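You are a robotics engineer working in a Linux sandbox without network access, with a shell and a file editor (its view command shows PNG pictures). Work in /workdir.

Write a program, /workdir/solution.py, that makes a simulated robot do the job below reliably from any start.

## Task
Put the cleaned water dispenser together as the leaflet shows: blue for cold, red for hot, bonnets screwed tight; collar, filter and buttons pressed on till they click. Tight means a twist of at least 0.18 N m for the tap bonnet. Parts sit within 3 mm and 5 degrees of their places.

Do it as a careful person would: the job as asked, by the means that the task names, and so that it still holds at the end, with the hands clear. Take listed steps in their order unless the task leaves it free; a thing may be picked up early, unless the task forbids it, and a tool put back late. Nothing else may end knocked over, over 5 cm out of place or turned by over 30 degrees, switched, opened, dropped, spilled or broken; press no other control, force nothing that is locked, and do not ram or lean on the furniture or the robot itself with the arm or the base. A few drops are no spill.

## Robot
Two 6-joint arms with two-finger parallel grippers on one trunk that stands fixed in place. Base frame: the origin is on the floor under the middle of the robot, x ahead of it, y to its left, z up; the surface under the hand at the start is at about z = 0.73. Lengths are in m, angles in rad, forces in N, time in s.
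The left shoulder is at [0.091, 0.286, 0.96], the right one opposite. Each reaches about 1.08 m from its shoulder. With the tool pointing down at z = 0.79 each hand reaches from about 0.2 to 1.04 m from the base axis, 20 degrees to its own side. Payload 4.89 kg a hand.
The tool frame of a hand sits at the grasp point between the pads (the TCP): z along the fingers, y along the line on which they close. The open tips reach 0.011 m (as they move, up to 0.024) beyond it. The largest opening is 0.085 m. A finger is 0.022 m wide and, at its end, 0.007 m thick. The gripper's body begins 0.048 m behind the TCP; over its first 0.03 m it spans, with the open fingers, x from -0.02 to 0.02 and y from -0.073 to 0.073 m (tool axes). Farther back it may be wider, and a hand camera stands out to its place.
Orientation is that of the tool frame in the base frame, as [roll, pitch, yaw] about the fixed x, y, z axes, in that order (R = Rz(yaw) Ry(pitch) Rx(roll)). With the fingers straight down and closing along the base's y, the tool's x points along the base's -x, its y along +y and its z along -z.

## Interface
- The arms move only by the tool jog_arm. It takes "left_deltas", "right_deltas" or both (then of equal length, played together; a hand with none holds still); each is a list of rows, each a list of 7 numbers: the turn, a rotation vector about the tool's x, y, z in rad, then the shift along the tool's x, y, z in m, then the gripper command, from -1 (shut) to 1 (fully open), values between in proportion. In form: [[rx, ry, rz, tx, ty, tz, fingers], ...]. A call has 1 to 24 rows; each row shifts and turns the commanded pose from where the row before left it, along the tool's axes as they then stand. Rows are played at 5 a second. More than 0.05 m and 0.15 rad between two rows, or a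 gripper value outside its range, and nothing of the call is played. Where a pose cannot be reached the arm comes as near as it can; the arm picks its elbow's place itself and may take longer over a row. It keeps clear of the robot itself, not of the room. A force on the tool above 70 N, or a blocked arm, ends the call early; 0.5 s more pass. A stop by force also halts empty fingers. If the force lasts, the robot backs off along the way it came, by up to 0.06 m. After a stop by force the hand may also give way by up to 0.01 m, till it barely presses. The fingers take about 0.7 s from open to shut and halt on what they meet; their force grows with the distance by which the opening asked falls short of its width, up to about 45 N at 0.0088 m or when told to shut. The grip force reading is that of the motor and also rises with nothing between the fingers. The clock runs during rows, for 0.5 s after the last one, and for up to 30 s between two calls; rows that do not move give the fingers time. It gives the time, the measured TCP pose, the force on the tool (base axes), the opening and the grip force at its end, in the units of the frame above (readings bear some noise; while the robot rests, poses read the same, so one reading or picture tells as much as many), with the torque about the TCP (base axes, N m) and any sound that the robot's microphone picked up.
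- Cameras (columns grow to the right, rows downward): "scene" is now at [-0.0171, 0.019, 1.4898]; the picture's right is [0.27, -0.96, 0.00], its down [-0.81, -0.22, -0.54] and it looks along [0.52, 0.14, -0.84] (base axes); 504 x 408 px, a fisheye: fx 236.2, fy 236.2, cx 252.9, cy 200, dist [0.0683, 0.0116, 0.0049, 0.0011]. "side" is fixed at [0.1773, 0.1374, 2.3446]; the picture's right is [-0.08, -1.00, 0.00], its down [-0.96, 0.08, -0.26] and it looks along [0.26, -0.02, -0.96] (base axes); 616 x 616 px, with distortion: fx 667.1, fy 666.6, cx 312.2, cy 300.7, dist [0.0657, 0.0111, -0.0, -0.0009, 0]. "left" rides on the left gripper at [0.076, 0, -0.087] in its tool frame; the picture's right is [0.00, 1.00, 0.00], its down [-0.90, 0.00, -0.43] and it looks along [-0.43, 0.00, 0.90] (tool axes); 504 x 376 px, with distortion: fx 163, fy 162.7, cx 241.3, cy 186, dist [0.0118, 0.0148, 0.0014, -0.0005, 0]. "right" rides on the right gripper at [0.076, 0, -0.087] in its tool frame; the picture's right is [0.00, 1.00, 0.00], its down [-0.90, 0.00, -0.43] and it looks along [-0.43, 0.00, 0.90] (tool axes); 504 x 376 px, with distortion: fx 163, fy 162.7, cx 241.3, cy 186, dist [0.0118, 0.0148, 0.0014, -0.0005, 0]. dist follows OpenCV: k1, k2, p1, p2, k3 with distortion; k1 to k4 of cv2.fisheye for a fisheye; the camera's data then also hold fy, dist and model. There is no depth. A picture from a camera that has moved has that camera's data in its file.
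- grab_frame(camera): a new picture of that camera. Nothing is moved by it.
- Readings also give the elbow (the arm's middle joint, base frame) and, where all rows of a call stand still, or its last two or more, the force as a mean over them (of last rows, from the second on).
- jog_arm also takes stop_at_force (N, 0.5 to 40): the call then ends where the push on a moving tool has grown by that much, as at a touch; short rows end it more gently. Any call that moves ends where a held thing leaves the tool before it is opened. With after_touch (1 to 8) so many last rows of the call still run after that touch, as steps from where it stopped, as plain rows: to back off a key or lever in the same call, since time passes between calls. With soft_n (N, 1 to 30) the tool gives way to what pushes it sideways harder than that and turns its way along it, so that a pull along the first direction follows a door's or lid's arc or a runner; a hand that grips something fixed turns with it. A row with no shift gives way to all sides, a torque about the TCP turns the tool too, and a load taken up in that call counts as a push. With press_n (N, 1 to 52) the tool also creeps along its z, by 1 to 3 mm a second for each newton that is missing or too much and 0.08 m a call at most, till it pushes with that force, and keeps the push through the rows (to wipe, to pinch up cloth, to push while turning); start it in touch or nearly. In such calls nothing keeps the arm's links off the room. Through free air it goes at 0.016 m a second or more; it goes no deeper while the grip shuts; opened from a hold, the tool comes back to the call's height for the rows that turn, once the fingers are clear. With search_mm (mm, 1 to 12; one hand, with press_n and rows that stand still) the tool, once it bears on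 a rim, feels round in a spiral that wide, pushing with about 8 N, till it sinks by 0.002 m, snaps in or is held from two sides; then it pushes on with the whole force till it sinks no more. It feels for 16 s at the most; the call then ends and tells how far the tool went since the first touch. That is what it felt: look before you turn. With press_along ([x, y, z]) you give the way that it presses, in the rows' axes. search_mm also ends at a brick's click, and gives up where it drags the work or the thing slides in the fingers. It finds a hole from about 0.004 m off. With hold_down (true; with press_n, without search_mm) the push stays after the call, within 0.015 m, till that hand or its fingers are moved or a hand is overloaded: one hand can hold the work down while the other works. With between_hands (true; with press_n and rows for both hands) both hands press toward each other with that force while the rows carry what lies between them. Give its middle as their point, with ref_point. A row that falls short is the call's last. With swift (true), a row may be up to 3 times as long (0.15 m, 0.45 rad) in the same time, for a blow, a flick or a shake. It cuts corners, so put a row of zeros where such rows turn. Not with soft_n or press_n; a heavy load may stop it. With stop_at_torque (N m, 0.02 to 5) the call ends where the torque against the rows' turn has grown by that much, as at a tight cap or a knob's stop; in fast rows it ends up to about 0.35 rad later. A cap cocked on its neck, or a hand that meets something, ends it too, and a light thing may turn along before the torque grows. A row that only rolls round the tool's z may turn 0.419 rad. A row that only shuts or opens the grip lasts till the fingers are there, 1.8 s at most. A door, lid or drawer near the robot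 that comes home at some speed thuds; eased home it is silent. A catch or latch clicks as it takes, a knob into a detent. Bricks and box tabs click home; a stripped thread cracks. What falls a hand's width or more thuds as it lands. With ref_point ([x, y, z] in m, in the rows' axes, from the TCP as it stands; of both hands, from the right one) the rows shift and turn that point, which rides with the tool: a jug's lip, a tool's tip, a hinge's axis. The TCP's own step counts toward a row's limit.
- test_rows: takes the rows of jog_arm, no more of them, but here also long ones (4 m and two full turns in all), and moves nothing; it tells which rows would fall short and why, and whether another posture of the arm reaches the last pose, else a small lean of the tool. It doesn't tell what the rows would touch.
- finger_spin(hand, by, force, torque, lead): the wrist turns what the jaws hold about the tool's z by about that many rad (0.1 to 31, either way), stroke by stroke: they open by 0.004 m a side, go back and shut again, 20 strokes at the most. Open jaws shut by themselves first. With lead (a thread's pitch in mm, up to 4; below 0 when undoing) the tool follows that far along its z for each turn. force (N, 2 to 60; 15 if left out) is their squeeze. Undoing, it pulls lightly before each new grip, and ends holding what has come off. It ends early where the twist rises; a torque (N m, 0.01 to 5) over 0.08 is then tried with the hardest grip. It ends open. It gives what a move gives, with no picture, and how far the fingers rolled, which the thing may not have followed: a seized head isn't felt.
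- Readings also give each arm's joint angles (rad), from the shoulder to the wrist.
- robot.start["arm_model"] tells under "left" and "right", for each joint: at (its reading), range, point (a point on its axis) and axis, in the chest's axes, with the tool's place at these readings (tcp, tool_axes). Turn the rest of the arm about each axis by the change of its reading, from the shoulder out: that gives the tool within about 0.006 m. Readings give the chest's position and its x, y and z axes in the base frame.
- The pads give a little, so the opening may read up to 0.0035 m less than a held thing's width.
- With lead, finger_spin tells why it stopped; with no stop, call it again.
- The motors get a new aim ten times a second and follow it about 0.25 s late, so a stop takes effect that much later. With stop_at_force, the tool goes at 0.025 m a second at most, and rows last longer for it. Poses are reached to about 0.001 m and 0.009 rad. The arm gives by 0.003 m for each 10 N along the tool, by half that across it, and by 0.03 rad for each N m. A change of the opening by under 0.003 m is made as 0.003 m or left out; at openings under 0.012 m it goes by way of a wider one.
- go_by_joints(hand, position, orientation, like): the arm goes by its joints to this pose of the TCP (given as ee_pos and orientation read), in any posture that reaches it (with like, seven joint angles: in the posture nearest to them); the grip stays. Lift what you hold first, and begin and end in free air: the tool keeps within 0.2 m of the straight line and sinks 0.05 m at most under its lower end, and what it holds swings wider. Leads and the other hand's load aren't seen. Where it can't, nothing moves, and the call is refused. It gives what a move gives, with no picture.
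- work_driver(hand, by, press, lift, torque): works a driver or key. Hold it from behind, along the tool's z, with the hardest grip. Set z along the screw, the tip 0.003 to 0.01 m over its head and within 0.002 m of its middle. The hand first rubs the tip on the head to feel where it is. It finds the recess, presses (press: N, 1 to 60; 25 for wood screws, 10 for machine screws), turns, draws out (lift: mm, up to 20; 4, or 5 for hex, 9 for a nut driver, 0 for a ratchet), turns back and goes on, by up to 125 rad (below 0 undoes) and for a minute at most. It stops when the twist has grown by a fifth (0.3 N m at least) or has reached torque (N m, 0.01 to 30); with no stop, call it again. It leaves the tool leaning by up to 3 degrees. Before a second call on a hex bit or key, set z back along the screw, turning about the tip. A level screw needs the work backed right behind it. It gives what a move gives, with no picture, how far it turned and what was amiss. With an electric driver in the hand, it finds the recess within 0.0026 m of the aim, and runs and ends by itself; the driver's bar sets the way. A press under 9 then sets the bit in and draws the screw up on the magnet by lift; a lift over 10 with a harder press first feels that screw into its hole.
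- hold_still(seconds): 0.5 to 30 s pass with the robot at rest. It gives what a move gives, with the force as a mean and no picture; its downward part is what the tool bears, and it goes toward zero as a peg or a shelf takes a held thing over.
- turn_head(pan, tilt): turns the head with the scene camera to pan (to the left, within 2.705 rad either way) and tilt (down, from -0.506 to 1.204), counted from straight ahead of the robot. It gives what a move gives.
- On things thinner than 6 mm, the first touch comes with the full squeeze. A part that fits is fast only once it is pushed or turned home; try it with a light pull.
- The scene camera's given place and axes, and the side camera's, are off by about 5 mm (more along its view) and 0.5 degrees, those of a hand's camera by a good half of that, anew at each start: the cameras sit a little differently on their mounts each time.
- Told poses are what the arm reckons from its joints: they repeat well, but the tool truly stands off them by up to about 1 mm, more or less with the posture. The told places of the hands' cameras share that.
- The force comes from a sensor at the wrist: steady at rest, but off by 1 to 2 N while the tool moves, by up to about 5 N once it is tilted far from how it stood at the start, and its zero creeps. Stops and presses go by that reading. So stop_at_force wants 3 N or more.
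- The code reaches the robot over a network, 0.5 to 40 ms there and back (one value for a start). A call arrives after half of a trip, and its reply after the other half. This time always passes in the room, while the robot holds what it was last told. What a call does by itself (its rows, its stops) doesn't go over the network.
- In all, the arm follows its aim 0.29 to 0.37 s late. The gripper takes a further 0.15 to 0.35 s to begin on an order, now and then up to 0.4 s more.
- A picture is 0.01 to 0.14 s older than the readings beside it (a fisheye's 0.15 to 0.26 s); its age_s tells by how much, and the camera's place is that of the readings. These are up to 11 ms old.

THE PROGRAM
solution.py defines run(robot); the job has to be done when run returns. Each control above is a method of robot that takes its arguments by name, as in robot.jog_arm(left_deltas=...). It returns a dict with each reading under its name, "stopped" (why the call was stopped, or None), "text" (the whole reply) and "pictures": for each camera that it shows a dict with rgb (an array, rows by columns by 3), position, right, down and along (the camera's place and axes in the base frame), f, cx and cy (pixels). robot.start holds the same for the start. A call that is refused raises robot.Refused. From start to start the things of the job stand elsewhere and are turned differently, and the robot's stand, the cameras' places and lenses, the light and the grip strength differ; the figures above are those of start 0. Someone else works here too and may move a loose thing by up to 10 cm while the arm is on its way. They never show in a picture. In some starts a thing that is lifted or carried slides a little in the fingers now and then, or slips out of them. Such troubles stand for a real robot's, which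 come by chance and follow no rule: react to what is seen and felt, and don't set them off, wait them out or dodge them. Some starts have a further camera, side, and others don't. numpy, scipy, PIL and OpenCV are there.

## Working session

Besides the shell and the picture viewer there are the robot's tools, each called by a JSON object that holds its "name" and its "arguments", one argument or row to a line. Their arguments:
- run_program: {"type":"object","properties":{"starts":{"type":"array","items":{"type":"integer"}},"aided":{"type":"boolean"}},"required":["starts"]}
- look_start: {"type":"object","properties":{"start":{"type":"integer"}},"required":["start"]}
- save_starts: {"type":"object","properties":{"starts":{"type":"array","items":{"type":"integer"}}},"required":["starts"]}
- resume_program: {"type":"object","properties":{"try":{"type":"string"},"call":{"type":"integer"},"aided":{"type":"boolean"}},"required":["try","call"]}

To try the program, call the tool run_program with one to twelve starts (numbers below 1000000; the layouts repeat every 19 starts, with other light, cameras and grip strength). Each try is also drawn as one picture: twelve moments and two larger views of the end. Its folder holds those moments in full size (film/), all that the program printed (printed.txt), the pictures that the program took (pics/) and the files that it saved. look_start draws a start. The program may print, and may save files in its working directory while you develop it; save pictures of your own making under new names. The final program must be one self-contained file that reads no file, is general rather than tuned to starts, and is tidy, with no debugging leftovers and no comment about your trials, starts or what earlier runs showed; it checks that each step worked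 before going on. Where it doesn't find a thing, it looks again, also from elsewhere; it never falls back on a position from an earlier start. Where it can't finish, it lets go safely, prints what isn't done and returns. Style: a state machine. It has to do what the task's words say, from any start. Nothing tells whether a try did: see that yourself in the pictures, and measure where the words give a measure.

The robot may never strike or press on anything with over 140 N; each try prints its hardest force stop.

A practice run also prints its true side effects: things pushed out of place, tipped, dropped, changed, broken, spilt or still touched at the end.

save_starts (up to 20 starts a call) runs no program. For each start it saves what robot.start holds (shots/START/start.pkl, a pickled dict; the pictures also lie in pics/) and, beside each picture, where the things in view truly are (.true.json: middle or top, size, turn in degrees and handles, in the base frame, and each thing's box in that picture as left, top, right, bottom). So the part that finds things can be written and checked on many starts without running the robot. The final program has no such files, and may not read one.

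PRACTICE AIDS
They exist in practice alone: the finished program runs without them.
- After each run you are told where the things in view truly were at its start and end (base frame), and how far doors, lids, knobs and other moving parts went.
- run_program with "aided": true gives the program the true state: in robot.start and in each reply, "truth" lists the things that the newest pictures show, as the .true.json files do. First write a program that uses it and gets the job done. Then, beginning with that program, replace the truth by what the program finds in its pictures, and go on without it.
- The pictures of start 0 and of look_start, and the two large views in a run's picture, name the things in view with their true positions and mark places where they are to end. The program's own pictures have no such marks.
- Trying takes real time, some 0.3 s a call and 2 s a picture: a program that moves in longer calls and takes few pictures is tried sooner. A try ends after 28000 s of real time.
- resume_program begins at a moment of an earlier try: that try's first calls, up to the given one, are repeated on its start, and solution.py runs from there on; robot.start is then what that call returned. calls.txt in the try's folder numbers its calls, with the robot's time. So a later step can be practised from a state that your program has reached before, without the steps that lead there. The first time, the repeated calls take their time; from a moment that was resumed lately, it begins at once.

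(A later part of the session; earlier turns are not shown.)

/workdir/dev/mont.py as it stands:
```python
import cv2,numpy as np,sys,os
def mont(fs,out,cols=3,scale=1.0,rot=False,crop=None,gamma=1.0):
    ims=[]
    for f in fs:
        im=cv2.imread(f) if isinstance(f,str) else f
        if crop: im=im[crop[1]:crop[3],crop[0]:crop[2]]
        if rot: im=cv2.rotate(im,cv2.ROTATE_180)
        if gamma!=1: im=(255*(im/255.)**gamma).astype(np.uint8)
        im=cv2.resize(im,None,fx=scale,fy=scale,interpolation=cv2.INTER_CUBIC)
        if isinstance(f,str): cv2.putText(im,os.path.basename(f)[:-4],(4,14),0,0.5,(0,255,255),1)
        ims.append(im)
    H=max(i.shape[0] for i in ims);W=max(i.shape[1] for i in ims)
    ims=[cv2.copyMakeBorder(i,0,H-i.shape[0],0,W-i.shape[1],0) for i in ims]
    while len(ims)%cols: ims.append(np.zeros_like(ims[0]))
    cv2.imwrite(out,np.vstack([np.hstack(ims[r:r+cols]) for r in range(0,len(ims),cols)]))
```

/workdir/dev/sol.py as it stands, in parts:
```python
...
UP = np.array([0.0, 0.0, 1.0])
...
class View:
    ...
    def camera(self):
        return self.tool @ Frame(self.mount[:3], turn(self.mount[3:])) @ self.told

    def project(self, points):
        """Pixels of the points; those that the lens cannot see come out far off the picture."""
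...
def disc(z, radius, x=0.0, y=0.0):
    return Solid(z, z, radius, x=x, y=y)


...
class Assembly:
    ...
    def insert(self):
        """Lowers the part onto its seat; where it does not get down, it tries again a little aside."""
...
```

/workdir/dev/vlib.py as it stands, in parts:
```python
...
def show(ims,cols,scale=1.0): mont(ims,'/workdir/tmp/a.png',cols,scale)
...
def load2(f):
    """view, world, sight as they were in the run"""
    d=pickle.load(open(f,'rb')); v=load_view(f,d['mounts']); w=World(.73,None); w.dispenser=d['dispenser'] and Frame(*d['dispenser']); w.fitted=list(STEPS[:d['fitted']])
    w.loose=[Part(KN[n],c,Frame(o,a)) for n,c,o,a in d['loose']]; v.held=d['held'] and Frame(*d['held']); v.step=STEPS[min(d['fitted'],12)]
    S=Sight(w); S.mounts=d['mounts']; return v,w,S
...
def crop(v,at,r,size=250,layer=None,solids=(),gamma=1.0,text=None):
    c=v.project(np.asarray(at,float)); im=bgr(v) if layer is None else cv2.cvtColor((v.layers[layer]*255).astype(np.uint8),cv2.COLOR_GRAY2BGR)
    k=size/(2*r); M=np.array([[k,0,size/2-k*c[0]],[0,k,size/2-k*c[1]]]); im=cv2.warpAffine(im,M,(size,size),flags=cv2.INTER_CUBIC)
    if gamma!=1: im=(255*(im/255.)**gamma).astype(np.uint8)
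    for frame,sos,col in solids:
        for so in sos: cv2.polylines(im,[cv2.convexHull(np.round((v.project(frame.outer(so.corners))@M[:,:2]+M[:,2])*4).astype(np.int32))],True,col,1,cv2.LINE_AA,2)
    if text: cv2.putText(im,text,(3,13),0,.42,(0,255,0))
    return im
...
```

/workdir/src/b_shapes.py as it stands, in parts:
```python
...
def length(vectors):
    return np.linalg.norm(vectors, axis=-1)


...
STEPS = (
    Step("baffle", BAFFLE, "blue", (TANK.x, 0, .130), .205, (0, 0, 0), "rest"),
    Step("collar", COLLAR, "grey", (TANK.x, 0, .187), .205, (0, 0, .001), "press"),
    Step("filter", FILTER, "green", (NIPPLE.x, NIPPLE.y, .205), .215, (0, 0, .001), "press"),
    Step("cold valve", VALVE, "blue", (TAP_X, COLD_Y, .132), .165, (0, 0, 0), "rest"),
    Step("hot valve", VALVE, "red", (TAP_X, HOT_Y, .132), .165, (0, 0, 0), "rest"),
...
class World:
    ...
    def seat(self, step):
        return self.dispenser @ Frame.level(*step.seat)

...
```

```bash
cd /workdir; cat src/g_job.py
```

```text
# ------------------------------------------------------------------------------------------------
# The job
# ------------------------------------------------------------------------------------------------

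PARKING = {"left": np.array([0.40, 0.40, 1.22, 0, 0]), "right": np.array([0.40, -0.40, 1.22, 0, 0])}
TABLE = 0.73
LEAD = 0.0015 / (2 * PI)
TIGHT = 0.33
MOST_TROUBLES = 8
MOST_CARRIES = 16
MOST_STROKES = 80
TRIMS = (0.0, 0.005, 0.01, 0.015)
# Where a part is tried on its seat in turn: along the pads and across them.
TRIES = 0.001 * np.array([(0, 0), (2.5, 0), (-2.5, 0), (0, 2), (0, -2), (4.5, 0), (-4.5, 0)])
# How far beyond its seat a pan or a grille is pushed in turn till it sits.
NUDGES = (0.0015, 0.004, 0.006)


def survey_poses(side, attempt):
    """Poses from which a hand's camera sees its half of the table; other ones for each attempt."""
    out = 1 if side == "left" else -1
    near, far, inner, outer = ((.36, .85, .13, .40), (.40, .82, .18, .34), (.43, .78, .11, .37))[attempt % 3]
    tour = ((near, outer, 0, -.15), (far - .25, outer, 0, 0), (far, outer, -2.6, 0),
            (far - .05, inner, -2.6, 0), (far - .25, inner, 0, 0), (near, inner, 0, -.15))
    return [np.array([x, out * y, TABLE + 0.39, out * yaw, lean]) for x, y, yaw, lean in tour]


class Assembly:
    """The state machine. A state is a method that does its work and returns the next state.

    survey -> calibrate -> search -> choose -> approach -> inspect -> grasp -> carry -> align -> insert
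           -> rest, press or screw -> check -> advance -> choose ... -> finish
    The pan goes align -> lodge -> check. Pan and grille go check -> nudge -> check till they sit.
    A part that must change hands, or be stood up, goes carry -> set_down -> choose.
    Any trouble leads to recover, and from there to survey, or at last to give_up.
    """

    def __init__(self, robot):
        self.link = Link(robot)
        self.hands = {side: Hand(self.link, side) for side in PARKING}
        self.world = World(TABLE, Clutter(TABLE))
        self.planner = Planner(self.world, {side: hand.model for side, hand in self.hands.items()}, PARKING)
        self.sight = Sight(self.world)
        self.hand, self.views, self.calibrated = self.hands["left"], [], False
        self.part = self.plan = self.route = self.held = self.retreat = None
        self.troubles = self.carries = self.nudged = self.turned = self.quiet = 0
        self.over_seat = False

    def run(self):
        state = self.survey
        while state:
            try:
                DEBUG("state", state.__name__, job=self)
                state = state()
            except Trouble as trouble:
                print(f"{self.step.label}: {trouble}")
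                self.held = None if isinstance(trouble, Slip) else self.held
                self.troubles += 1
                state = self.recover if self.troubles <= MOST_TROUBLES else self.give_up

    @property
    def step(self):
        return STEPS[min(len(self.world.fitted), len(STEPS) - 1)]

    @property
    def carried(self):
        """The held part, where it is now."""
        return Part(self.part.kind, self.part.colour, self.hand.frame @ self.held)

    # Getting about and looking

    def way(self, hand, goal):
        load = part_spheres(self.part.kind, self.held) if self.held and hand is self.hand else None
        self.planner.resting = {side: other.pose for side, other in self.hands.items()}
        way = self.planner.route(hand.side, hand.pose, goal, hand.width, load, self.part if load is not None else None)
        self.planner.resting = dict(PARKING)
        DEBUG("no route", hand.side, hand.pose, goal, job=self) if not way else None
        return way if way and hand.can_follow(way) else None

    def go(self, hand, goal):
        """Takes the hand to the goal if there is a free way, and tells whether there was."""
        way = self.way(hand, goal)
        if way:
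            self.retreat = None
            hand.move(way)
        return bool(way)

    def travel(self, hand, goal):
        if not self.go(hand, goal):
            raise Trouble(f"no free way for the {hand.side} hand")

    def take_turn(self, side):
        """Parks the other hand, so that this one has room."""
        for hand in self.hands.values():
            if hand.side != side and span(hand.pose, PARKING[hand.side]) > 0.02:
                self.hand = hand
                self.travel(hand, PARKING[hand.side])
        self.hand = self.hands.get(side, self.hand)

    def look(self):
        hand = self.hand
        return View(hand.picture(), hand.frame, hand.width, self.sight.mounts[hand.side])

    def look_from(self, viewpoints):
        """A list with the view from the first of the viewpoints that can be reached."""
        for side, pose in viewpoints[:5]:
            self.take_turn(side)
            if self.go(self.hand, pose):
                return [self.look()]
        return []

    # States that find out how things stand

    def survey(self):
        world, sight = self.world, self.sight
        self.views = [view for side in sorted(self.hands, key=lambda side: side != self.hand.side)
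                      for pose in survey_poses(side, self.troubles) for view in self.look_from([(side, pose)])]
        if not (self.calibrated and sight.follow_dispenser(self.views)):
            sight.find_dispenser(self.views)
            if not (sight.follow_dispenser if self.calibrated else sight.calibrate)(self.views):
                raise Trouble("the dispenser is not in sight")
        sight.find_clutter(self.views)
        return self.search if self.calibrated else self.calibrate

    def calibrate(self):
        """Each camera looks at the dispenser from three sides, which tells how it sits on its hand."""
        marks = self.world.dispenser.outer([(TAP_X, y, TAP_TOP + .005) for y in (COLD_Y, HOT_Y)]
                                           + [(x, y, BODY.z1 + .005) for x in (-.07, .09) for y in (-.09, .09)])
        for side in sorted(self.hands, key=lambda side: side != self.hand.side):
            for yaw in (-2.0, 0.0, 2.0):
                self.views += self.look_from(self.planner.viewpoints(marks, [side], yaw + np.array([-0.4, 0, 0.4])))
        self.calibrated = self.sight.calibrate(self.views)
        if not self.calibrated:
            raise Trouble("the pictures of the dispenser do not agree")
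        return self.search

    def search(self):
        """Looks into what the dispenser has hidden, and finds the parts; if one is missing, it looks all round it."""
        world, sight = self.world, self.sight
        for _ in range(3):
            hidden = sight.unseen(self.views)
            if len(hidden) >= 4:
                self.views += self.look_from(self.planner.viewpoints(hidden, self.hands))
        world.loose = []
        sight.find_parts(self.views)
        if world.missing():
            strip = np.mgrid[.12:.21:.04, -.12:.13:.06, .01:.02].reshape(3, -1).T
            for quarter in range(4):
                points = world.dispenser.outer(strip @ turn_z(quarter * PI / 2))
                self.views += self.look_from(self.planner.viewpoints(points, self.hands))
            sight.find_parts(self.views)
        sight.find_clutter(self.views)
        return self.choose

    # States that take a part and carry it

    def choose(self):
        step = self.step
        parts = [part for part in self.world.loose if part.kind is step.kind and part.colour == step.colour]
        if self.over_seat and (step.kind, step.colour) in self.world.missing():
            return self.resume
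        if not parts:
            raise Trouble("the part is not in sight")
        self.over_seat = False
        self.carries += 1
        if self.carries > MOST_CARRIES:
            return self.give_up
        for carries, self.world.clutter.trim in itertools.product((self.planner.carries, self.planner.clearings), TRIMS):
            for self.plan, self.part in itertools.islice(carries(step, parts), 20):
                plan, hover = self.plan, raised(self.plan.pick, HOVER)
                load = part_spheres(self.part.kind, tool_frame(plan.pick).inverse() @ self.part.frame)
                self.route = self.planner.route(plan.side, hover, self.destination(), plan.grasp.width, load, self.part)
                if self.route:
                    self.take_turn(plan.side)
                    if self.hand.width > taking_width(plan.grasp) + 0.01:
                        self.hand.open(taking_width(plan.grasp))
                    if self.go(self.hand, hover):
                        return self.inspect
        raise Trouble("no way to take the part")

    def destination(self):
        return raised(self.plan.place, 0.02 + (0 if self.plan.spot else standoff(self.step)))

    def inspect(self):
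        """Looks at the part from above: it must still be where, and the way up, that the plan has it."""
        part, pick = self.part, self.plan.pick
        self.hand.open(taking_width(self.plan.grasp))
        planned, view = part.frame, self.look()
        if not self.sight.follow(view, part, doubt=True):
            raise Trouble("the part is no longer where it was")
        if any(self.sight.gone(view, other) for other in self.world.loose):
            raise Trouble("another part has been moved")
        self.sight.find_foot(view, part)
        moved = part.frame @ planned.inverse()
        if moved.tilt > 0.1 or span(pick, following(pick, moved)) > 0.015:
            return self.choose
        self.plan = self.plan._replace(pick=following(pick, moved))
        return self.grasp

    def grasp(self):
        """Looks at the part again from close by, shuts the fingers on it and lifts it."""
        hand, part, pick = self.hand, self.part, self.plan.pick
        self.retreat = hand.pose
        hand.move([raised(pick, 0.02)], 0.012)
        hand.settle(raised(pick, 0.008))
        planned = part.frame
        if not self.sight.follow(self.look(), part) or length(part.frame.origin - planned.origin) > 0.008:
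            raise Trouble("the part is no longer where it was")
        pick = following(pick, part.frame @ planned.inverse())
        if hand.feel(pick[:3] - hand.pose[:3]):
            raise Trouble("the fingers met something")
        hand.shut()
        self.check_grip()
        self.held = hand.frame.inverse() @ part.frame
        self.held.origin[1] = (tool_frame(pick).inverse() @ part.frame).origin[1]
        DEBUG("held", job=self)
        hand.rise(HOVER)
        return self.carry

    def check_grip(self):
        if abs(self.hand.width - self.plan.grasp.width) > 0.002:
            raise (Slip if self.hand.width < 0.001 else Trouble)(f"the fingers are {self.hand.width * 1000:.1f} mm apart")

    def carry(self):
        self.retreat = None
        if self.hand.can_follow(self.route):
            self.hand.move(self.route)
        else:
            self.travel(self.hand, self.destination())
        return self.set_down if self.plan.spot else self.align

    def set_down(self):
        hand, part, spot = self.hand, self.part, self.plan.spot
        hand.feel((spot.origin[2] - 0.003 - self.carried.frame.origin[2]) * UP)
        part.frame = part.kind.resting(*self.carried.middle[:2], self.world.table,
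                                       self.carried.frame.yaw if part.kind.oblong else spot.yaw, spot.tilt)
        hand.open(leaving_width(self.plan.grasp) + 0.006)
        self.held = None
        if spot.tilt:
            hand.play(hand.shift(-0.04 * hand.frame.axes[:, 2]))
        hand.rise(HOVER)
        return self.choose

    # States that fit the part

    def let_go(self, height):
        self.hand.open(leaving_width(self.plan.grasp))
        self.held, self.part.frame = None, self.world.seat(self.step)
        self.hand.rise(height)

    def align(self):
        step, hand = self.step, self.hand
        self.retreat = hand.pose
        if not (step.kind.oblong or self.sight.follow_dispenser([self.look()], self.carried)):
            raise Trouble("the dispenser is no longer where it was")
        place = self.world.release(step)
        pose = self.plan.place.copy()
        pose[3] += wrap(2 * (place.yaw - (tool_frame(pose) @ self.held).yaw)) / 2 * step.kind.oblong
        pose[:3] = place.origin + standoff(step) * UP - tool_axes(pose) @ self.held.origin
        hand.settle(pose)
        self.check_grip()
        self.over_seat, self.quiet, self.nudged, self.turned = True, len(self.link.sounds), 0, 0.0
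        DEBUG("aligned", job=self)
        return self.lodge if step.kind is PAN else self.insert

    def height_left(self):
        return self.carried.frame.origin[2] - self.world.release(self.step).origin[2]

    def lower(self):
        """Lowers the held part till it meets something, and tells whether it is down."""
        beyond = 0.0 if self.step.kind in (SPRING, GRILLE) else 0.002
        self.hand.feel(-(self.height_left() + beyond) * UP, stride=0.002)
        DEBUG("down", round(self.height_left() * 1e3, 1), self.hand.reading("force"))
        return self.height_left() < 0.002

    def feel_round(self):
        """Searches for the way down from each rim that the part meets, and tells whether it gets down."""
        for _ in range(3):
            height = self.height_left()
            self.hand.press(8, search_mm=3)
            DEBUG("search", self.link.reply["stopped"])
            if self.lower():
                return True
            if self.height_left() > height - 0.002:
                break
        return False

    def insert(self):
        """Lowers the part onto its seat; where it does not get down, it tries again a little aside."""
        hand, above = self.hand, self.hand.pose
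        for aside in TRIES:
            if aside.any():
                DEBUG("aside", aside * 1e3)
                hand.rise(above[2] - hand.pose[2])
                hand.settle(above + np.r_[turn_z(above[3]) @ (*aside, 0), 0, 0])
            down = self.lower() or self.feel_round()
            self.check_grip()
            if down:
                return getattr(self, self.step.fastening)
        raise Trouble(f"it stops {self.height_left() * 1000:.0f} mm too high")

    def rest(self):
        self.let_go(0.02 if self.step.kind.oblong else standoff(self.step))
        return self.nudge if self.step.kind is GRILLE else self.check

    def press(self):
        hand, step = self.hand, self.step
        self.let_go(0.0)
        if not self.snapped():
            touch = pressing_pose(self.world.release(step).origin + step.kind.height * UP, *hand.pose[3:])
            hand.rise(touch[2] + 0.012 - hand.pose[2])
            hand.shut()
            hand.settle(raised(touch, 0.005), 0.0006)
            hand.feel(-0.009 * UP, stride=0.002)
            for force in (15, 25, 35, 44, 52):
                hand.press(force)
                if self.snapped():
                    DEBUG("snap at", force)
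                    break
            else:
                raise Trouble("it does not click")
        hand.rise(0.03)
        return self.check

    def snapped(self):
        return any("snap" in sound or "click" in sound for sound in self.link.sounds[self.quiet:])

    def screw(self):
        """Turns the bonnet down stroke by stroke, and goes on in small steps once it resists."""
        hand, grasp = self.hand, self.plan.grasp
        axis, start = self.carried.frame.origin, hand.pose[3]
        self.held, self.part.frame = None, self.world.seat(self.step)
        stroke = self.planner.stroke_room(hand.side, self.step, start, grasp, self.part, LEAST_GAP / 2)[0] * YAWS[1]
        turned, resists, idle, first_push = 0.0, False, self.twist(axis), hand.reading("force")
        for _ in range(min(MOST_STROKES, int(10 * PI / stroke)) if stroke else 0):
            angles = np.linspace(0, stroke, int(stroke / (0.07 if resists else 0.1)) + 2)[1:]
            poses = raised(holding_poses(axis, start - angles, grasp), -LEAD * (turned + angles))
            rows = hand.rows([tool_frame(pose) for pose in poses])
            if resists:
                for row in rows:
                    hand.play([row] + hand.still(1))
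                    if self.twist(axis) - idle > TIGHT:
                        break
                resists = self.twist(axis) - idle > 0.1
            elif turned < PI:
                resists = hand.press(4, rows + hand.still(1), stop_at_torque=0.15)
            else:
                resists = hand.play(rows + hand.still(1), stop_at_torque=0.15)
            twist, push, end = self.twist(axis), hand.reading("force"), hand.pose[3]
            turned, self.turned = turned + start - end, self.turned + start - end
            hand.open(leaving_width(grasp))
            idle = self.twist(axis)
            if twist - idle > 0.8 * TIGHT:
                DEBUG("tight", round(twist - idle, 2), "after", round(turned, 1), "stroke", round(stroke, 1))
                if self.turned < 4 * PI:
                    raise Trouble("the bonnet jams before it is down")
                hand.rise(0.04)
                return self.check
            DEBUG("stroke", np.r_[(first_push - hand.reading("force"))[:2], (push - hand.reading("force"))[:2]], round(twist - idle, 2))
            axis[:2] += 0.00008 * ((first_push + push) / 2 - hand.reading("force"))[:2]
            hand.move(list(raised(holding_poses(axis, np.linspace(end, start, 6), grasp), -LEAD * turned)))
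            hand.shut()
            first_push = hand.reading("force")
        raise Trouble("the bonnet does not get tight")

    def twist(self, axis):
        """The torque on the tool about the upright line through `axis`."""
        hand = self.hand
        return (hand.reading("wrist_torque") + np.cross(hand.frame.origin - axis, hand.reading("force")))[2]

    def lodge(self):
        """The pan has a millimetre of room between its rails, so its near end dips in first and feels for the rail."""
        hand, step, place = self.hand, self.step, self.world.release(self.step)
        outward = place.axes[:, 1] * np.sign(place.inner(hand.frame.origin)[1])
        end = hand.frame.inner(self.carried.frame.origin + 0.075 * outward + 0.006 * UP)
        hand.move([leaned(hand.pose, PAN_DIP, hand.frame.outer(end)) - np.r_[0.007 * outward, 0, 0]], 0.004)
        hand.feel((self.world.table + step.meet - hand.frame.outer(end)[2]) * UP, stride=0.002)
        DEBUG("dipped", self.world.dispenser.inner(hand.frame.outer(end)) * 1e3, hand.reading("force"))
        if not hand.feel(0.02 * outward, stride=0.001):
            raise Trouble("it does not find the rail")
        DEBUG("rail", self.world.dispenser.inner(hand.frame.outer(end)) * 1e3, hand.reading("force"))
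        hand.move([leaned(hand.pose, -PAN_DIP, hand.frame.outer(end)) - np.r_[0.0007 * outward, 0, 0]], 0.003)
        hand.feel((0.001 - self.height_left()) * UP, force=8, stride=0.002)
        DEBUG("down", round(self.height_left() * 1e3, 1), self.world.dispenser.inner(hand.frame.outer(end)) * 1e3, hand.reading("force"))
        if self.height_left() > 0.007:
            raise Trouble("it does not go down between the rails")
        hand.feel(-(step.short[0] + 0.002) * place.axes[:, 0], stride=0.001)
        DEBUG("slid", self.world.dispenser.inner(self.carried.frame.origin) * 1e3, hand.reading("force"))
        self.let_go(0.03)
        return self.check

    def push(self, way, beyond):
        """Pushes pan or grille toward its seat with shut fingers, just above the rim behind which it has to drop."""
        step, seat, plate = self.step, self.world.seat(self.step), self.step.kind.solids[0]
        outward, travel = seat.axes @ way, np.dot(way, step.short) + 0.008 + beyond
        edge, breadth = np.array([plate.dx, plate.dy])[::1 if way[0] else -1] + plate.radius
        contact = seat.outer(step.short[0] * np.array([1, 0, 0]) + (edge + 0.008) * np.array(way) + (step.meet + 0.003 - step.seat[2]) * UP)
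        for side, pose in self.planner.nudges(contact, outward, travel, 0.3 * breadth, self.part)[:4]:
            self.take_turn(side)
            self.hand.shut()
            if self.go(self.hand, raised(pose, 0.02)):
                self.retreat = self.hand.pose
                self.hand.move([pose], 0.006)
                met = self.hand.feel(-travel * outward, stride=0.001)
                DEBUG("nudged", way, beyond, side, met, np.degrees(pose[3:]))
                self.hand.move([pose, self.retreat], 0.01)
                return

    def nudge(self):
        """Pushes from both ends, so that the part drops in at the back, and then from the front."""
        beyond = NUDGES[self.nudged]
        self.nudged += 1
        for way in ((0, 1, 0), (0, -1, 0), (1, 0, 0)):
            self.push(way, beyond + 0.0035 * way[0])
        return self.check

    def check(self):
        """Looks whether the part sits on its seat, from elsewhere if need be."""
        step, seat = self.step, self.world.seat(self.step)
        DEBUG("done", job=self)
        if step.kind in (BAFFLE, COLLAR, FILTER, VALVE, SPRING) and self.sight.seated(self.look(), step):
            return self.advance
        facing = seat.axes @ ((0.5, 0, 0.87) if step.kind.oblong else UP)
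        viewpoints = self.planner.viewpoints(seat.outer(step.kind.solids[0 if step.kind.oblong else -1].corners[32:]),
                                             self.hands, facing=facing)
        for first in (0, 3):
            for view in self.look_from(viewpoints[first:]):
                self.sight.follow_dispenser([view])
                if self.sight.seated(view, step):
                    return self.advance
        if step.kind.oblong and self.nudged < len(NUDGES):
            return self.nudge
        raise Trouble("it is not seen on its seat")

    def advance(self):
        self.world.loose.remove(self.part)
        self.world.fitted.append(self.step)
        self.troubles, self.carries, self.over_seat = 0, 0, False
        return self.choose if len(self.world.fitted) < len(STEPS) else self.finish

    def finish(self):
        self.take_turn(None)
        print("The dispenser is put together.")

    # States after trouble

    def recover(self):
        """Gets clear, puts back on the table what is still in the hand, and looks at everything afresh."""
        hand = self.hand
        if not self.held and hand.fingers == -1 and hand.width > 0.001:
            hand.open(min(hand.width + 0.012, FULL_OPENING))
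        retreat, self.retreat = self.retreat, None
        if retreat is not None:
            hand.feel((retreat[2] - hand.pose[2]) / 2 * UP, force=8)
            hand.move([retreat], 0.01)
        if self.held:
            tilt = round(np.degrees(self.part.frame.tilt))
            for self.plan in self.planner.moves(self.part, [self.plan[:4]], tilt):
                if self.go(hand, self.destination()):
                    self.set_down()
                    break
        if self.held or not self.go(hand, PARKING[hand.side]):
            hand.feel(-0.01 * hand.frame.axes[:, 2], force=8)
            raise Trouble(f"the {hand.side} hand is hemmed in")
        self.take_turn(hand.side)
        for hand in self.hands.values():
            hand.open(FULL_OPENING)
        return self.survey

    def resume(self):
        """The part was left over its seat and is not on the table, so the hand goes back to finish the step."""
        step, plan = self.step, self.plan
        self.part = Part(step.kind, step.colour, self.world.release(step))
        self.world.loose.append(self.part)
        if step.fastening == "rest":
            return self.check
        self.take_turn(plan.side)
        self.hand.open(leaving_width(plan.grasp))
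        place = holding_poses(self.part.frame.origin, plan.place[3] - plan.grasp.yaw, plan.grasp)
        self.travel(self.hand, raised(place, standoff(step)))
        self.retreat = self.hand.pose
        if self.hand.feel(-standoff(step) * UP):
            raise Trouble("the fingers met something")
        self.hand.shut()
        self.check_grip()
        self.held = self.hand.frame.inverse() @ self.part.frame
        return getattr(self, step.fastening)

    def give_up(self):
        """Lowers what is held till it rests on something, lets go, and parks the hands if they can get away."""
        try:
            if self.held:
                self.hand.feel((self.world.table - self.carried.frame.origin[2]) * UP)
                self.let_go(0.0)
            self.take_turn(None)
        except Trouble as trouble:
            print(trouble)
        print("Not done:", ", ".join(step.label for step in STEPS[len(self.world.fitted):]))


def run(robot):
    Assembly(robot).run()
```

```bash
cd /workdir; cp -r src bak/src_v5; cat dev/t_dbg.py dev/mk.sh dev/build.py dev/keep.sh dev/lg.sh dev/vlib.py dev/ed.py; ls runs logs; du -sh runs/* | tail -30
```

```text
import pickle, time as _time
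np.set_printoptions(precision=1,suppress=True,linewidth=170)
_p=print; _log=open('log.txt','w'); G=dict(truth=None,n=0,state='',job=None,t0=_time.process_time())
def print(*a):
    _p(*a,file=_log,flush=True); _p(*a)
def log(*a): _p(*a,file=_log,flush=True)
def _picture(self):
    r=self.link.robot.grab_frame(camera=self.side); p=r['pictures'][self.side]; G['truth']=r.get('truth'); G['n']+=1; job=G['job']
    if G['state']!='debug' or G.get('save'):
        pickle.dump({'pic':dict(p,rgb=cv2.imencode('.jpg',p['rgb'][...,::-1],[cv2.IMWRITE_JPEG_QUALITY,97,cv2.IMWRITE_JPEG_SAMPLING_FACTOR,cv2.IMWRITE_JPEG_SAMPLING_FACTOR_444])[1]),'truth':G['truth'],'mounts':job.sight.mounts,'dispenser':job.world.dispenser and (job.world.dispenser.origin,job.world.dispenser.axes),
                 'held':job.held and (job.held.origin,job.held.axes),'fitted':len(job.world.fitted),'loose':[(q.kind.name,q.colour,q.frame.origin,q.frame.axes) for q in job.world.loose],
                 'read':{k:v for k,v in self.link.reply.items() if k not in('pictures','truth','arm_model')}},open(f"{G['n']:03d}_{G.get('save') or G['state']}_{job.step.kind.name}.pkl",'wb'))
    return p
Hand.picture=_picture
def _near(kind,at):
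    c=[t for t in G['truth'] or () if t['name'].split()[-1]==kind.name]
    return min(c,key=lambda t:length(np.array(t['centre'])-at)) if c else None
def _dtruth():
    for t in G['truth'] or ():
        if 'dispenser' in t['name']:
            a=np.radians(t['yaw'])-PI/2; c=t['centre']; return Frame.level(c[0]-.045*np.cos(a),c[1]-.045*np.sin(a),0.73,a)
def _peek(job,save=None):
    st=G['state']; G['state']='debug'; G['save']=save; job.hand.picture(); G['state']=st; G['save']=None
def _dump(job,tag):
    w=job.world; F=lambda f:f and (f.origin,f.axes)
    pickle.dump(dict(field=np.packbits(w.clutter.field<0),tabletop=w.clutter.tabletop.astype(np.float16),sides=w.sides,dispenser=F(w.dispenser),fitted=len(w.fitted),loose=[(q.kind.name,q.colour,*F(q.frame)) for q in w.loose],
       poses={s:h.pose for s,h in job.hands.items()},held=F(job.held),start={k:job.link.robot.start[k] for k in('arm_model','chest position')}),open(f"world_{G['n']:03d}_{tag}.pk",'wb'))
def DEBUG(tag,*a,job=None,part=None):
    job=G['job']=job or G['job']; aided='truth' in job.link.robot.start
    if tag=='state':
        last,G['state']=G['state'],a[0]; t=round(job.link.reply['time'])
        if last=='search':
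            _dump(job,'search'); D=_dtruth()
            log('SEARCHED t',t,'views',len(job.views),'parts',len(job.world.loose),'D err',D and D.inner(job.world.dispenser.origin)*1e3,[f'{q.kind.name[:3]}{round(np.degrees(q.frame.tilt)) or ""} {q.score:.2f}' for q in job.world.loose],{s:m*1e3 for s,m in job.sight.mounts.items()})
        if a[0]=='inspect': pl=job.plan; log(job.step.label,'t',t,'cpu',round(_time.process_time()-G['t0']),pl.side,'cost',round(pl.cost,1),'lean',round(np.degrees(pl.pick[4])),round(np.degrees(pl.place[4])),f'SPOT {job.part.kind.name} {job.part.middle[:2]*100} tilt {np.degrees(job.part.frame.tilt):.0f} -> {pl.spot.origin[:2]*100} tilt {np.degrees(pl.spot.tilt):.0f} w {pl.grasp.width*1e3:.0f}' if pl.spot else '')
        if a[0]=='choose' and last=='set_down' and job.carries in(2,5): _dump(job,'choose')
        if a[0]=='recover': _dump(job,'recover'); log('   in',last,'call',G['calls'],'pic',G['n'],'at t',t,'D',job.world.dispenser and job.world.dispenser.inner(job.hand.pose[:3])*1e3,'w',job.hand.width,job.link.sounds[-1:])
    elif tag=='follow':
        t=_near(part.kind,part.middle)
        log('   follow',*a[1:],'err',t and (part.middle-t['centre'])@job.hand.frame.axes*1e3,t and t['tilt'] or '')
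    elif tag in('held','aligned'):
        if aided:
            _peek(job,tag); c=job.carried; t=_near(c.kind,c.middle); D=_dtruth()
            if t: log('  ',tag,'true-believed (tool)',(t['centre']-c.middle)@job.hand.frame.axes*1e3,'tilt',t['tilt'],'true off seat (D)',(D.inner(t['centre'])-job.step.seat-job.step.short)[:2]*1e3 if D and tag=='aligned' else '')
    elif tag=='done':
        if aided:
            _peek(job,tag); k=job.step.kind; at=job.world.seat(job.step).origin+k.height/2*UP; t=_near(k,at); D=_dtruth()
            log('   DONE',t and D and (D.inner(t['centre'])-job.step.seat-k.height/2*UP)*1e3,'tilt',t and t['tilt'],job.link.sounds[job.quiet:])
    elif tag=='no route':
        _dump(job,'noroute'); log('   no route',a[0],a[1]*1e3,a[2]*1e3)
    else: log('  ',tag,*a)
_call=Link.call; _T0=_time.time()
class Watchdog(BaseException): pass
def _guarded(self,control,**k):
    G['calls']=G.get('calls',0)+1
    if G['calls']>1800 or G.get('n',0)>500: raise Watchdog('too long')
    return _call(self,control,**k)
Link.call=_guarded
_run=run
def run(robot):
    try: _run(robot)
    except Watchdog: print('WATCHDOG')
#!/bin/bash
# mk.sh [injection table]
cd /workdir
if [ -n "$1" ]; then python - "$1" <<'P'
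import sys; open('tmp/inj.py','w').write(open('dev/t_inj.py').read().replace('@FLIP@',sys.argv[1]))
P
python dev/build.py dev/t_dbg.py tmp/inj.py; else python dev/build.py dev/t_dbg.py; fi
python -c "import ast;ast.parse(open('solution.py').read())"
import glob,sys
parts=sorted(glob.glob('/workdir/src/*.py'))
src=''.join(open(f).read() for f in parts)
extra=''.join(open(f).read() for f in sys.argv[1:])
open('/workdir/solution.py','w').write(src+('\n\n'+extra if extra else ''))
open('/workdir/dev/sol.py','w').write(src)
#!/bin/bash
# keep.sh RUN : copies the logs, drops the tool's duplicate pictures
cd /workdir; for d in runs/$1_*; do cp $d/log.txt logs/$(basename $d).txt; rm -rf $d/pics; done; du -sh runs; date
#!/bin/bash
# condensed log
grep -v -E '^   (dispenser|held|stroke|socket [0-9.]* -?0\.0|seated [0-9]+ (1\.0|0\.[5-9]))' /workdir/runs/$1/log.txt | sed 's/true-believed (tool)//; s/true off seat (D)/off/; s/heard: //g' | cut -c1-${2:-170}
from sol import *
import pickle,glob,os,time,sys
from mont import mont
from lay import truth
np.set_printoptions(precision=2,suppress=True,linewidth=170)
def load_view(f,mounts):
    d=pickle.load(open(f,'rb')); p=d['pic']; r=d['read']; p['rgb']=cv2.imdecode(p['rgb'],1)[...,::-1]
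    side=min(('left','right'),key=lambda h:length(np.array(r[h+'_ee_pos'])-p['position']))
    tool=Frame(r[side+'_ee_pos'],Rotation.from_euler('xyz',r[side+'_orientation']).as_matrix())
    v=View(p,tool,r[side+'_gripper_width'],mounts[side]); v.side=side; v.truth=d.get('truth'); v.name=os.path.basename(f)[:-4]; v.tool=tool; v.read=r
    return v
def load_run(d,pat='*'):
    mounts={h:np.zeros(6) for h in ('left','right')}
    return [load_view(f,mounts) for f in sorted(glob.glob(f'/workdir/runs/{d}/{pat}.pkl'))],mounts
def bgr(v): return v.rgb[...,::-1].astype(np.uint8).copy()
def outline(im,mask,col):
    c,_=cv2.findContours((mask>0.5).astype(np.uint8),cv2.RETR_LIST,cv2.CHAIN_APPROX_NONE); cv2.drawContours(im,c,-1,col,1); return im
def show(ims,cols,scale=1.0): mont(ims,'/workdir/tmp/a.png',cols,scale)
KN={k.name:k for k in (BAFFLE,COLLAR,FILTER,VALVE,SPRING,BONNET,BUTTON,PAN,GRILLE)}
def load2(f):
    """view, world, sight as they were in the run"""
    d=pickle.load(open(f,'rb')); v=load_view(f,d['mounts']); w=World(.73,None); w.dispenser=d['dispenser'] and Frame(*d['dispenser']); w.fitted=list(STEPS[:d['fitted']])
    w.loose=[Part(KN[n],c,Frame(o,a)) for n,c,o,a in d['loose']]; v.held=d['held'] and Frame(*d['held']); v.step=STEPS[min(d['fitted'],12)]
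    S=Sight(w); S.mounts=d['mounts']; return v,w,S
def tnear(v,kind,at):
    c=[t for t in v.truth or () if t['name'].split()[-1]==kind.name]
    return min(c,key=lambda t:length(np.array(t['centre'])-at)) if c else None
def target(v,w):
    return min([p for p in w.loose if p.kind is v.step.kind and p.colour==v.step.colour],key=lambda p:length(p.middle-v.tool.origin))
def crop(v,at,r,size=250,layer=None,solids=(),gamma=1.0,text=None):
    c=v.project(np.asarray(at,float)); im=bgr(v) if layer is None else cv2.cvtColor((v.layers[layer]*255).astype(np.uint8),cv2.COLOR_GRAY2BGR)
    k=size/(2*r); M=np.array([[k,0,size/2-k*c[0]],[0,k,size/2-k*c[1]]]); im=cv2.warpAffine(im,M,(size,size),flags=cv2.INTER_CUBIC)
    if gamma!=1: im=(255*(im/255.)**gamma).astype(np.uint8)
    for frame,sos,col in solids:
        for so in sos: cv2.polylines(im,[cv2.convexHull(np.round((v.project(frame.outer(so.corners))@M[:,:2]+M[:,2])*4).astype(np.int32))],True,col,1,cv2.LINE_AA,2)
    if text: cv2.putText(im,text,(3,13),0,.42,(0,255,0))
    return im
def load_world(f):
    d=pickle.load(open(f,'rb')); C=Clutter(.73); C.fill(np.unpackbits(d['field'])[:np.prod(C.SHAPE)].reshape(C.SHAPE)>0,d['tabletop']>0); F=lambda x:x and Frame(*x)
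    w=World(.73,C,F(d['dispenser']),[Part(KN[n],c,Frame(o,a)) for n,c,o,a in d['loose']],list(STEPS[:d['fitted']]),d['sides'])
    P=Planner(w,{s:ArmModel(d['start']['arm_model'][s],d['start']['chest position']) for s in PARKING},PARKING); return w,P,d
def sub(f,a,b):
    f='/workdir/src/'+f if '/' not in f else f
    s=open(f).read(); assert s.count(a)==1,(f,a,s.count(a)); open(f,'w').write(s.replace(a,b))
def between(f,a,b,new):
    f='/workdir/src/'+f if '/' not in f else f
    s=open(f).read(); assert s.count(a)==1,(f,a,s.count(a)); i=s.index(a); j=s.index(b,i+1) if b else len(s); open(f,'w').write(s[:i]+new+s[j:])
logs:
025_start114.txt
025_start118.txt
025_start122.txt
025_start123.txt
025_start127.txt
025_start134.txt
025_start135.txt
025_start136.txt
025_start140.txt
025_start143.txt
025_start147.txt
025_start148.txt

runs:
002_start1
003_start0
004_start0
006_start0
007_start0
008_start0
009_start0
010_start0
011_start0
012_start0
013_start0
014_start0
014_start13
015_start0
016_start0
017_start0
018_start0
019_start1
019_start13
019_start2
019_start3
019_start6
019_start7
020_start10
020_start11
020_start2
020_start3
020_start4
020_start5
020_start8
020_start9
021_start0
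021_start3
022_start0
022_start3
022_start4
023_start100
023_start101
023_start106
023_start107
023_start108
023_start109
023_start110
023_start111
023_start112
023_start95
023_start98
023_start99
024_start114
024_start115
024_start116
024_start117
024_start118
024_start121
024_start122
024_start123
024_start124
024_start127
024_start128
024_start129
025_start114
025_start118
025_start122
025_start123
025_start127
025_start134
025_start135
025_start136
025_start140
025_start143
025_start147
025_start148
12K	runs/023_start110
4.0K	runs/023_start111
4.0K	runs/023_start112
4.0K	runs/023_start95
12K	runs/023_start98
4.0K	runs/023_start99
12K	runs/024_start114
4.0K	runs/024_start115
4.0K	runs/024_start116
4.0K	runs/024_start117
12K	runs/024_start118
4.0K	runs/024_start121
12K	runs/024_start122
4.0K	runs/024_start123
4.0K	runs/024_start124
4.0K	runs/024_start127
4.0K	runs/024_start128
4.0K	runs/024_start129
26M	runs/025_start114
15M	runs/025_start118
40M	runs/025_start122
21M	runs/025_start123
15M	runs/025_start127
19M	runs/025_start134
18M	runs/025_start135
18M	runs/025_start136
25M	runs/025_start140
23M	runs/025_start143
27M	runs/025_start147
27M	runs/025_start148
```

```bash
cd /workdir; cat dev/reg.py dev/st.py; ls runs/025_start134 | head -100; ls shots | head -50
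```

```text
"""replay every search: python reg.py GLOB 'old=>new' ..."""
import sys,types,collections,multiprocessing as mp
src=open('/workdir/dev/sol.py').read()
for e in sys.argv[2:]:
    a,b=e.split('=>'); assert a in src,a; src=src.replace(a,b)
m=types.ModuleType('sol'); sys.modules['sol']=m; exec(src,m.__dict__)
from vlib import *
cv2.setNumThreads(1)
def group(f):
    n=int(os.path.basename(f)[6:9]); fs=[g for g in sorted(glob.glob(os.path.dirname(f)+'/*.pkl')) if int(os.path.basename(g)[:3])<=n]
    fs=list(itertools.takewhile(lambda g:any(s in g for s in('_survey_','_calibrate_','_search_')),fs[::-1]))[::-1]
    k=max([i for i in range(1,len(fs)) if '_survey_' in fs[i] and '_survey_' not in fs[i-1]],default=0); return fs[k:][-24:]
def replay(f):
    fs=group(f); w,P,d=load_world(f); mounts=pickle.load(open(fs[-1],'rb'))['mounts']; S=Sight(w)
    nx=[g for g in sorted(glob.glob(os.path.dirname(f)+'/*.pkl')) if g>fs[-1]]
    if nx: mounts=pickle.load(open(nx[0],'rb'))['mounts']
    V=[load_view(g,mounts) for g in fs]; w.loose=[]; S.find_parts(V)
    if w.missing(): S.find_parts(V)
    S.find_clutter(V); return w,S,V
def one(f):
    w,S,V=replay(f); T={(t['name'],tuple(np.round(t['centre'],2))):t for v in V for t in v.truth or ()}; T=list(T.values())
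    on=[t for t in T if t['name'].split()[-1] in KN and .7<t['centre'][2]<.8 and length(w.dispenser.inner(t['centre'])[:2]-(.145,0))>.02]; out=[]; E=[]; sc=[]
    for p in w.loose:
        c=[t for t in on if t['name'].split()[-1]==p.kind.name and length(p.middle-t['centre'])<.012]
        if not c: out.append(f'FALSE {p.kind.name} {p.middle[:2]} {p.score:.2f}'); continue
        on=[t for t in on if t not in c]; E.append(length((p.middle-c[0]['centre'])[:2])*1e3); sc.append((p.kind.name,p.score)); a,b=np.degrees(p.frame.tilt),c[0]['tilt']
        if abs(np.sin(np.radians(a))-np.sin(np.radians(b)))>.2: out.append(f'TILT {p.kind.name} {a:.0f} true {b}')
    out+=[f"MISS {t['name']} {t['centre']} {t['tilt']}" for t in on]
    occ=w.clutter.cells[w.clutter.field<0][:-1]; ex=[t['centre'] for t in T if 'leaf' in t['name'] or 'wipes' in t['name']]
    ghost=np.sum(np.min([length(occ[:,:2]-c[:2]) for c in ex]+[np.ones(len(occ))],0)>.27)
    return f[14:26]+f[-14:-10],out,E,sc,ghost,len(occ)
if __name__=='__main__':
    fs=sorted(glob.glob(f'/workdir/runs/{sys.argv[1]}/world_*search.pk')); E=[]; SC=collections.defaultdict(list); G=[]
    for n,out,e,sc,g,o in mp.Pool(2).imap(one,fs):
        E+=e; G.append((g,o)); [SC[k].append(s) for k,s in sc]
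        if out or g>150: print(n,'ghost',g,out)
    print(len(fs),'searches; err mean %.2f max %.1f'%(np.mean(E),np.max(E)),'ghost,occ',np.mean(G,0),{k:(round(min(s),2),round(np.median(s),2)) for k,s in SC.items()})
import sys,re,glob,numpy as np,collections
np.set_printoptions(precision=1,suppress=True,linewidth=170)
H=collections.defaultdict(list);A=collections.defaultdict(list);Dn=collections.defaultdict(list)
num=lambda s:[float(x) for x in s.split()]
for f in sorted(glob.glob(f'/workdir/logs/{sys.argv[1]}_*.txt')):
    lab=None; first=False
    for l in open(f):
        m=re.match(r'(\w[\w ]+?) t \d+ cpu \d+ (\w+) cost \S+ lean (\S+) (\S+)',l)
        if m: lab=m[1].split()[-1]; lean=float(m[3]); side=m[2]; first=True
        m=re.match(r'\s+held .*?\[(.*?)\]',l)
        if m: H[lab].append([*num(m[1]),lean])
        m=re.match(r'\s+aligned .*?\[(.*?)\].*\[(.*?)\]',l)
        if m: A[lab].append([*num(m[1]),*num(m[2])])
        m=re.match(r'\s+down (\S+)',l)
        if m and first: Dn[lab].append(float(m[1])); first=False
for k in A:
    h=np.array(H[k]);a=np.array(A[k]); h=h[np.abs(h[:,:3]).max(1)<8]; a=a[np.abs(a).max(1)<9]
    print(k,len(h),'held mean',h.mean(0)[:3],'sd',h.std(0)[:3],'| off seat mean',a.mean(0)[3:],'sd',a.std(0)[3:],'| first stop',np.sort(np.round(Dn[k]).astype(int)))
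001_survey_baffle.pkl
002_survey_baffle.pkl
003_survey_baffle.pkl
004_survey_baffle.pkl
005_survey_baffle.pkl
006_survey_baffle.pkl
007_survey_baffle.pkl
008_survey_baffle.pkl
009_survey_baffle.pkl
010_survey_baffle.pkl
011_survey_baffle.pkl
012_survey_baffle.pkl
013_calibrate_baffle.pkl
014_calibrate_baffle.pkl
015_calibrate_baffle.pkl
016_calibrate_baffle.pkl
017_calibrate_baffle.pkl
018_calibrate_baffle.pkl
019_inspect_baffle.pkl
020_grasp_baffle.pkl
021_held_baffle.pkl
022_survey_baffle.pkl
023_survey_baffle.pkl
024_survey_baffle.pkl
025_survey_baffle.pkl
026_survey_baffle.pkl
027_survey_baffle.pkl
028_survey_baffle.pkl
029_survey_baffle.pkl
030_survey_baffle.pkl
031_survey_baffle.pkl
032_survey_baffle.pkl
033_survey_baffle.pkl
034_inspect_baffle.pkl
035_grasp_baffle.pkl
036_held_baffle.pkl
037_align_baffle.pkl
038_aligned_baffle.pkl
039_done_baffle.pkl
040_check_baffle.pkl
041_inspect_collar.pkl
042_grasp_collar.pkl
043_held_collar.pkl
044_align_collar.pkl
045_aligned_collar.pkl
046_done_collar.pkl
047_check_collar.pkl
048_inspect_filter.pkl
049_grasp_filter.pkl
050_held_filter.pkl
051_align_filter.pkl
052_aligned_filter.pkl
053_done_filter.pkl
054_check_filter.pkl
055_inspect_valve.pkl
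056_grasp_valve.pkl
057_held_valve.pkl
058_survey_valve.pkl
059_survey_valve.pkl
060_survey_valve.pkl
061_survey_valve.pkl
062_survey_valve.pkl
063_survey_valve.pkl
064_survey_valve.pkl
065_survey_valve.pkl
066_survey_valve.pkl
067_survey_valve.pkl
068_survey_valve.pkl
069_survey_valve.pkl
070_inspect_valve.pkl
071_grasp_valve.pkl
072_held_valve.pkl
073_inspect_valve.pkl
074_grasp_valve.pkl
075_held_valve.pkl
076_inspect_valve.pkl
077_grasp_valve.pkl
078_held_valve.pkl
079_align_valve.pkl
080_aligned_valve.pkl
081_done_valve.pkl
082_check_valve.pkl
083_inspect_valve.pkl
084_grasp_valve.pkl
085_held_valve.pkl
086_survey_valve.pkl
087_survey_valve.pkl
088_survey_valve.pkl
089_survey_valve.pkl
090_survey_valve.pkl
091_survey_valve.pkl
092_survey_valve.pkl
093_survey_valve.pkl
094_survey_valve.pkl
095_survey_valve.pkl
096_survey_valve.pkl
097_survey_valve.pkl
098_inspect_valve.pkl
099_grasp_valve.pkl
100_held_valve.pkl
0
1
10
1000
1001
1002
1003
11
12
13
14
15
16
17
18
19
2
20
21
22
23
24
3
38
4
42
5
57
6
61
7
8
9
```

```bash
cd /workdir/dev; export OMP_NUM_THREADS=1 OPENBLAS_NUM_THREADS=1; python build.py t_dbg.py; cat > /workdir/tmp/b1.py <<'E'
import sys; sys.path.insert(0,'/workdir/dev')
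from vlib import *
ims=[]
for f in sorted(glob.glob('/workdir/runs/025_*/*_check_baffle.pkl')):
    v,w,S=load2(f); s=w.seat(STEPS[0]); at=s.origin+.034*UP
    r=length(v.project(at)-v.project(at+v.camera.axes[:,0]*.07))
    ims.append(crop(v,at,r,300,solids=[(s,[disc(.034,.05)],(0,255,0))],text=f[18:30]+os.path.basename(f)[:3]))
show(ims,4)
E
python /workdir/tmp/b1.py; cd ..; dev/lg.sh 025_start134 | head -30
```

```text
INJ [] ['cold valve', 'cold spring', 'baffle']
   calibrated 0.85
   calibrated 0.84
SEARCHED t 110 views 18 parts 13 D err [-0.5 -0.3  0. ] ['pan 0.88', 'col 0.88', 'gri 0.85', 'fil 0.80', 'but 0.77', 'but 0.77', 'baf 0.72', 'bon 0.72', 'bon 0.70', 'val 
baffle t 136 cpu 20 left cost 0.7 lean 0 0 
   follow [-1.4  1.3  0. ] 76 1.0 err [1.3 0.  0. ] 
   follow [-0.   0.5  0. ] 80 1.0 err [ 1.4  0.6 -0. ] 
INJ drop baffle from 0.061
baffle: dropped on purpose
   in carry call 40 pic 21 at t 153 D [ -21.5 -352.5  116.9] w 0.0 []
SEARCHED t 220 views 12 parts 13 D err [-0.5 -0.4  0. ] ['pan 0.89', 'col 0.87', 'but 0.87', 'gri 0.87', 'bon 0.80', 'fil 0.77', 'bon 0.75', 'but 0.74', 'baf 0.65', 'val 
baffle t 245 cpu 31 left cost 1.8 lean -10 -10 
   follow [-3.   1.4  0. ] 82 0.99 err [ 0.8  0.5 -0.1] 
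   follow [-0.5  0.1  0. ] 83 1.0 err [ 1.3  0.5 -0.2] 
   aligned  [-1.4 -0.2  0.8] tilt 0 off [-2.  0.]
   down 46.1 [0.  0.4 0. ]
   search stopped in row 5 (left hand): it sank and bears again, or is held from two sides; the commanded pose is now the measured one
   down -0.6 [0.  0.7 3.4]
   DONE [-11.   0.   3.] tilt 39 []
collar t 306 cpu 32 right cost 0.1 lean 0 0 
   follow [-0.6 -0.   0. ] 91 1.0 err [0.8 0.2 0. ] 
   follow [-0.4  0.   0. ] 99 1.0 err [ 1.1  0.2 -0. ] 
   aligned  [-1.9 -0.  -0.2] tilt 0 off [-2.  0.]
   down 5.1 [-1.2  0.2  0.2]
   search stopped in row 5 (right hand): it sank and bears again, or is held from two sides; the commanded pose is now the measured one
   down 1.0 [0.6 0.8 1.8]
   snap at 15
   DONE [-0.  0. -0.] tilt 0 ['snap']
filter t 371 cpu 34 left cost 0.3 lean 0 0 
   follow [-0.7 -0.7  0. ] 31 1.0 err [ 0.2 -0.7  0. ] 
```

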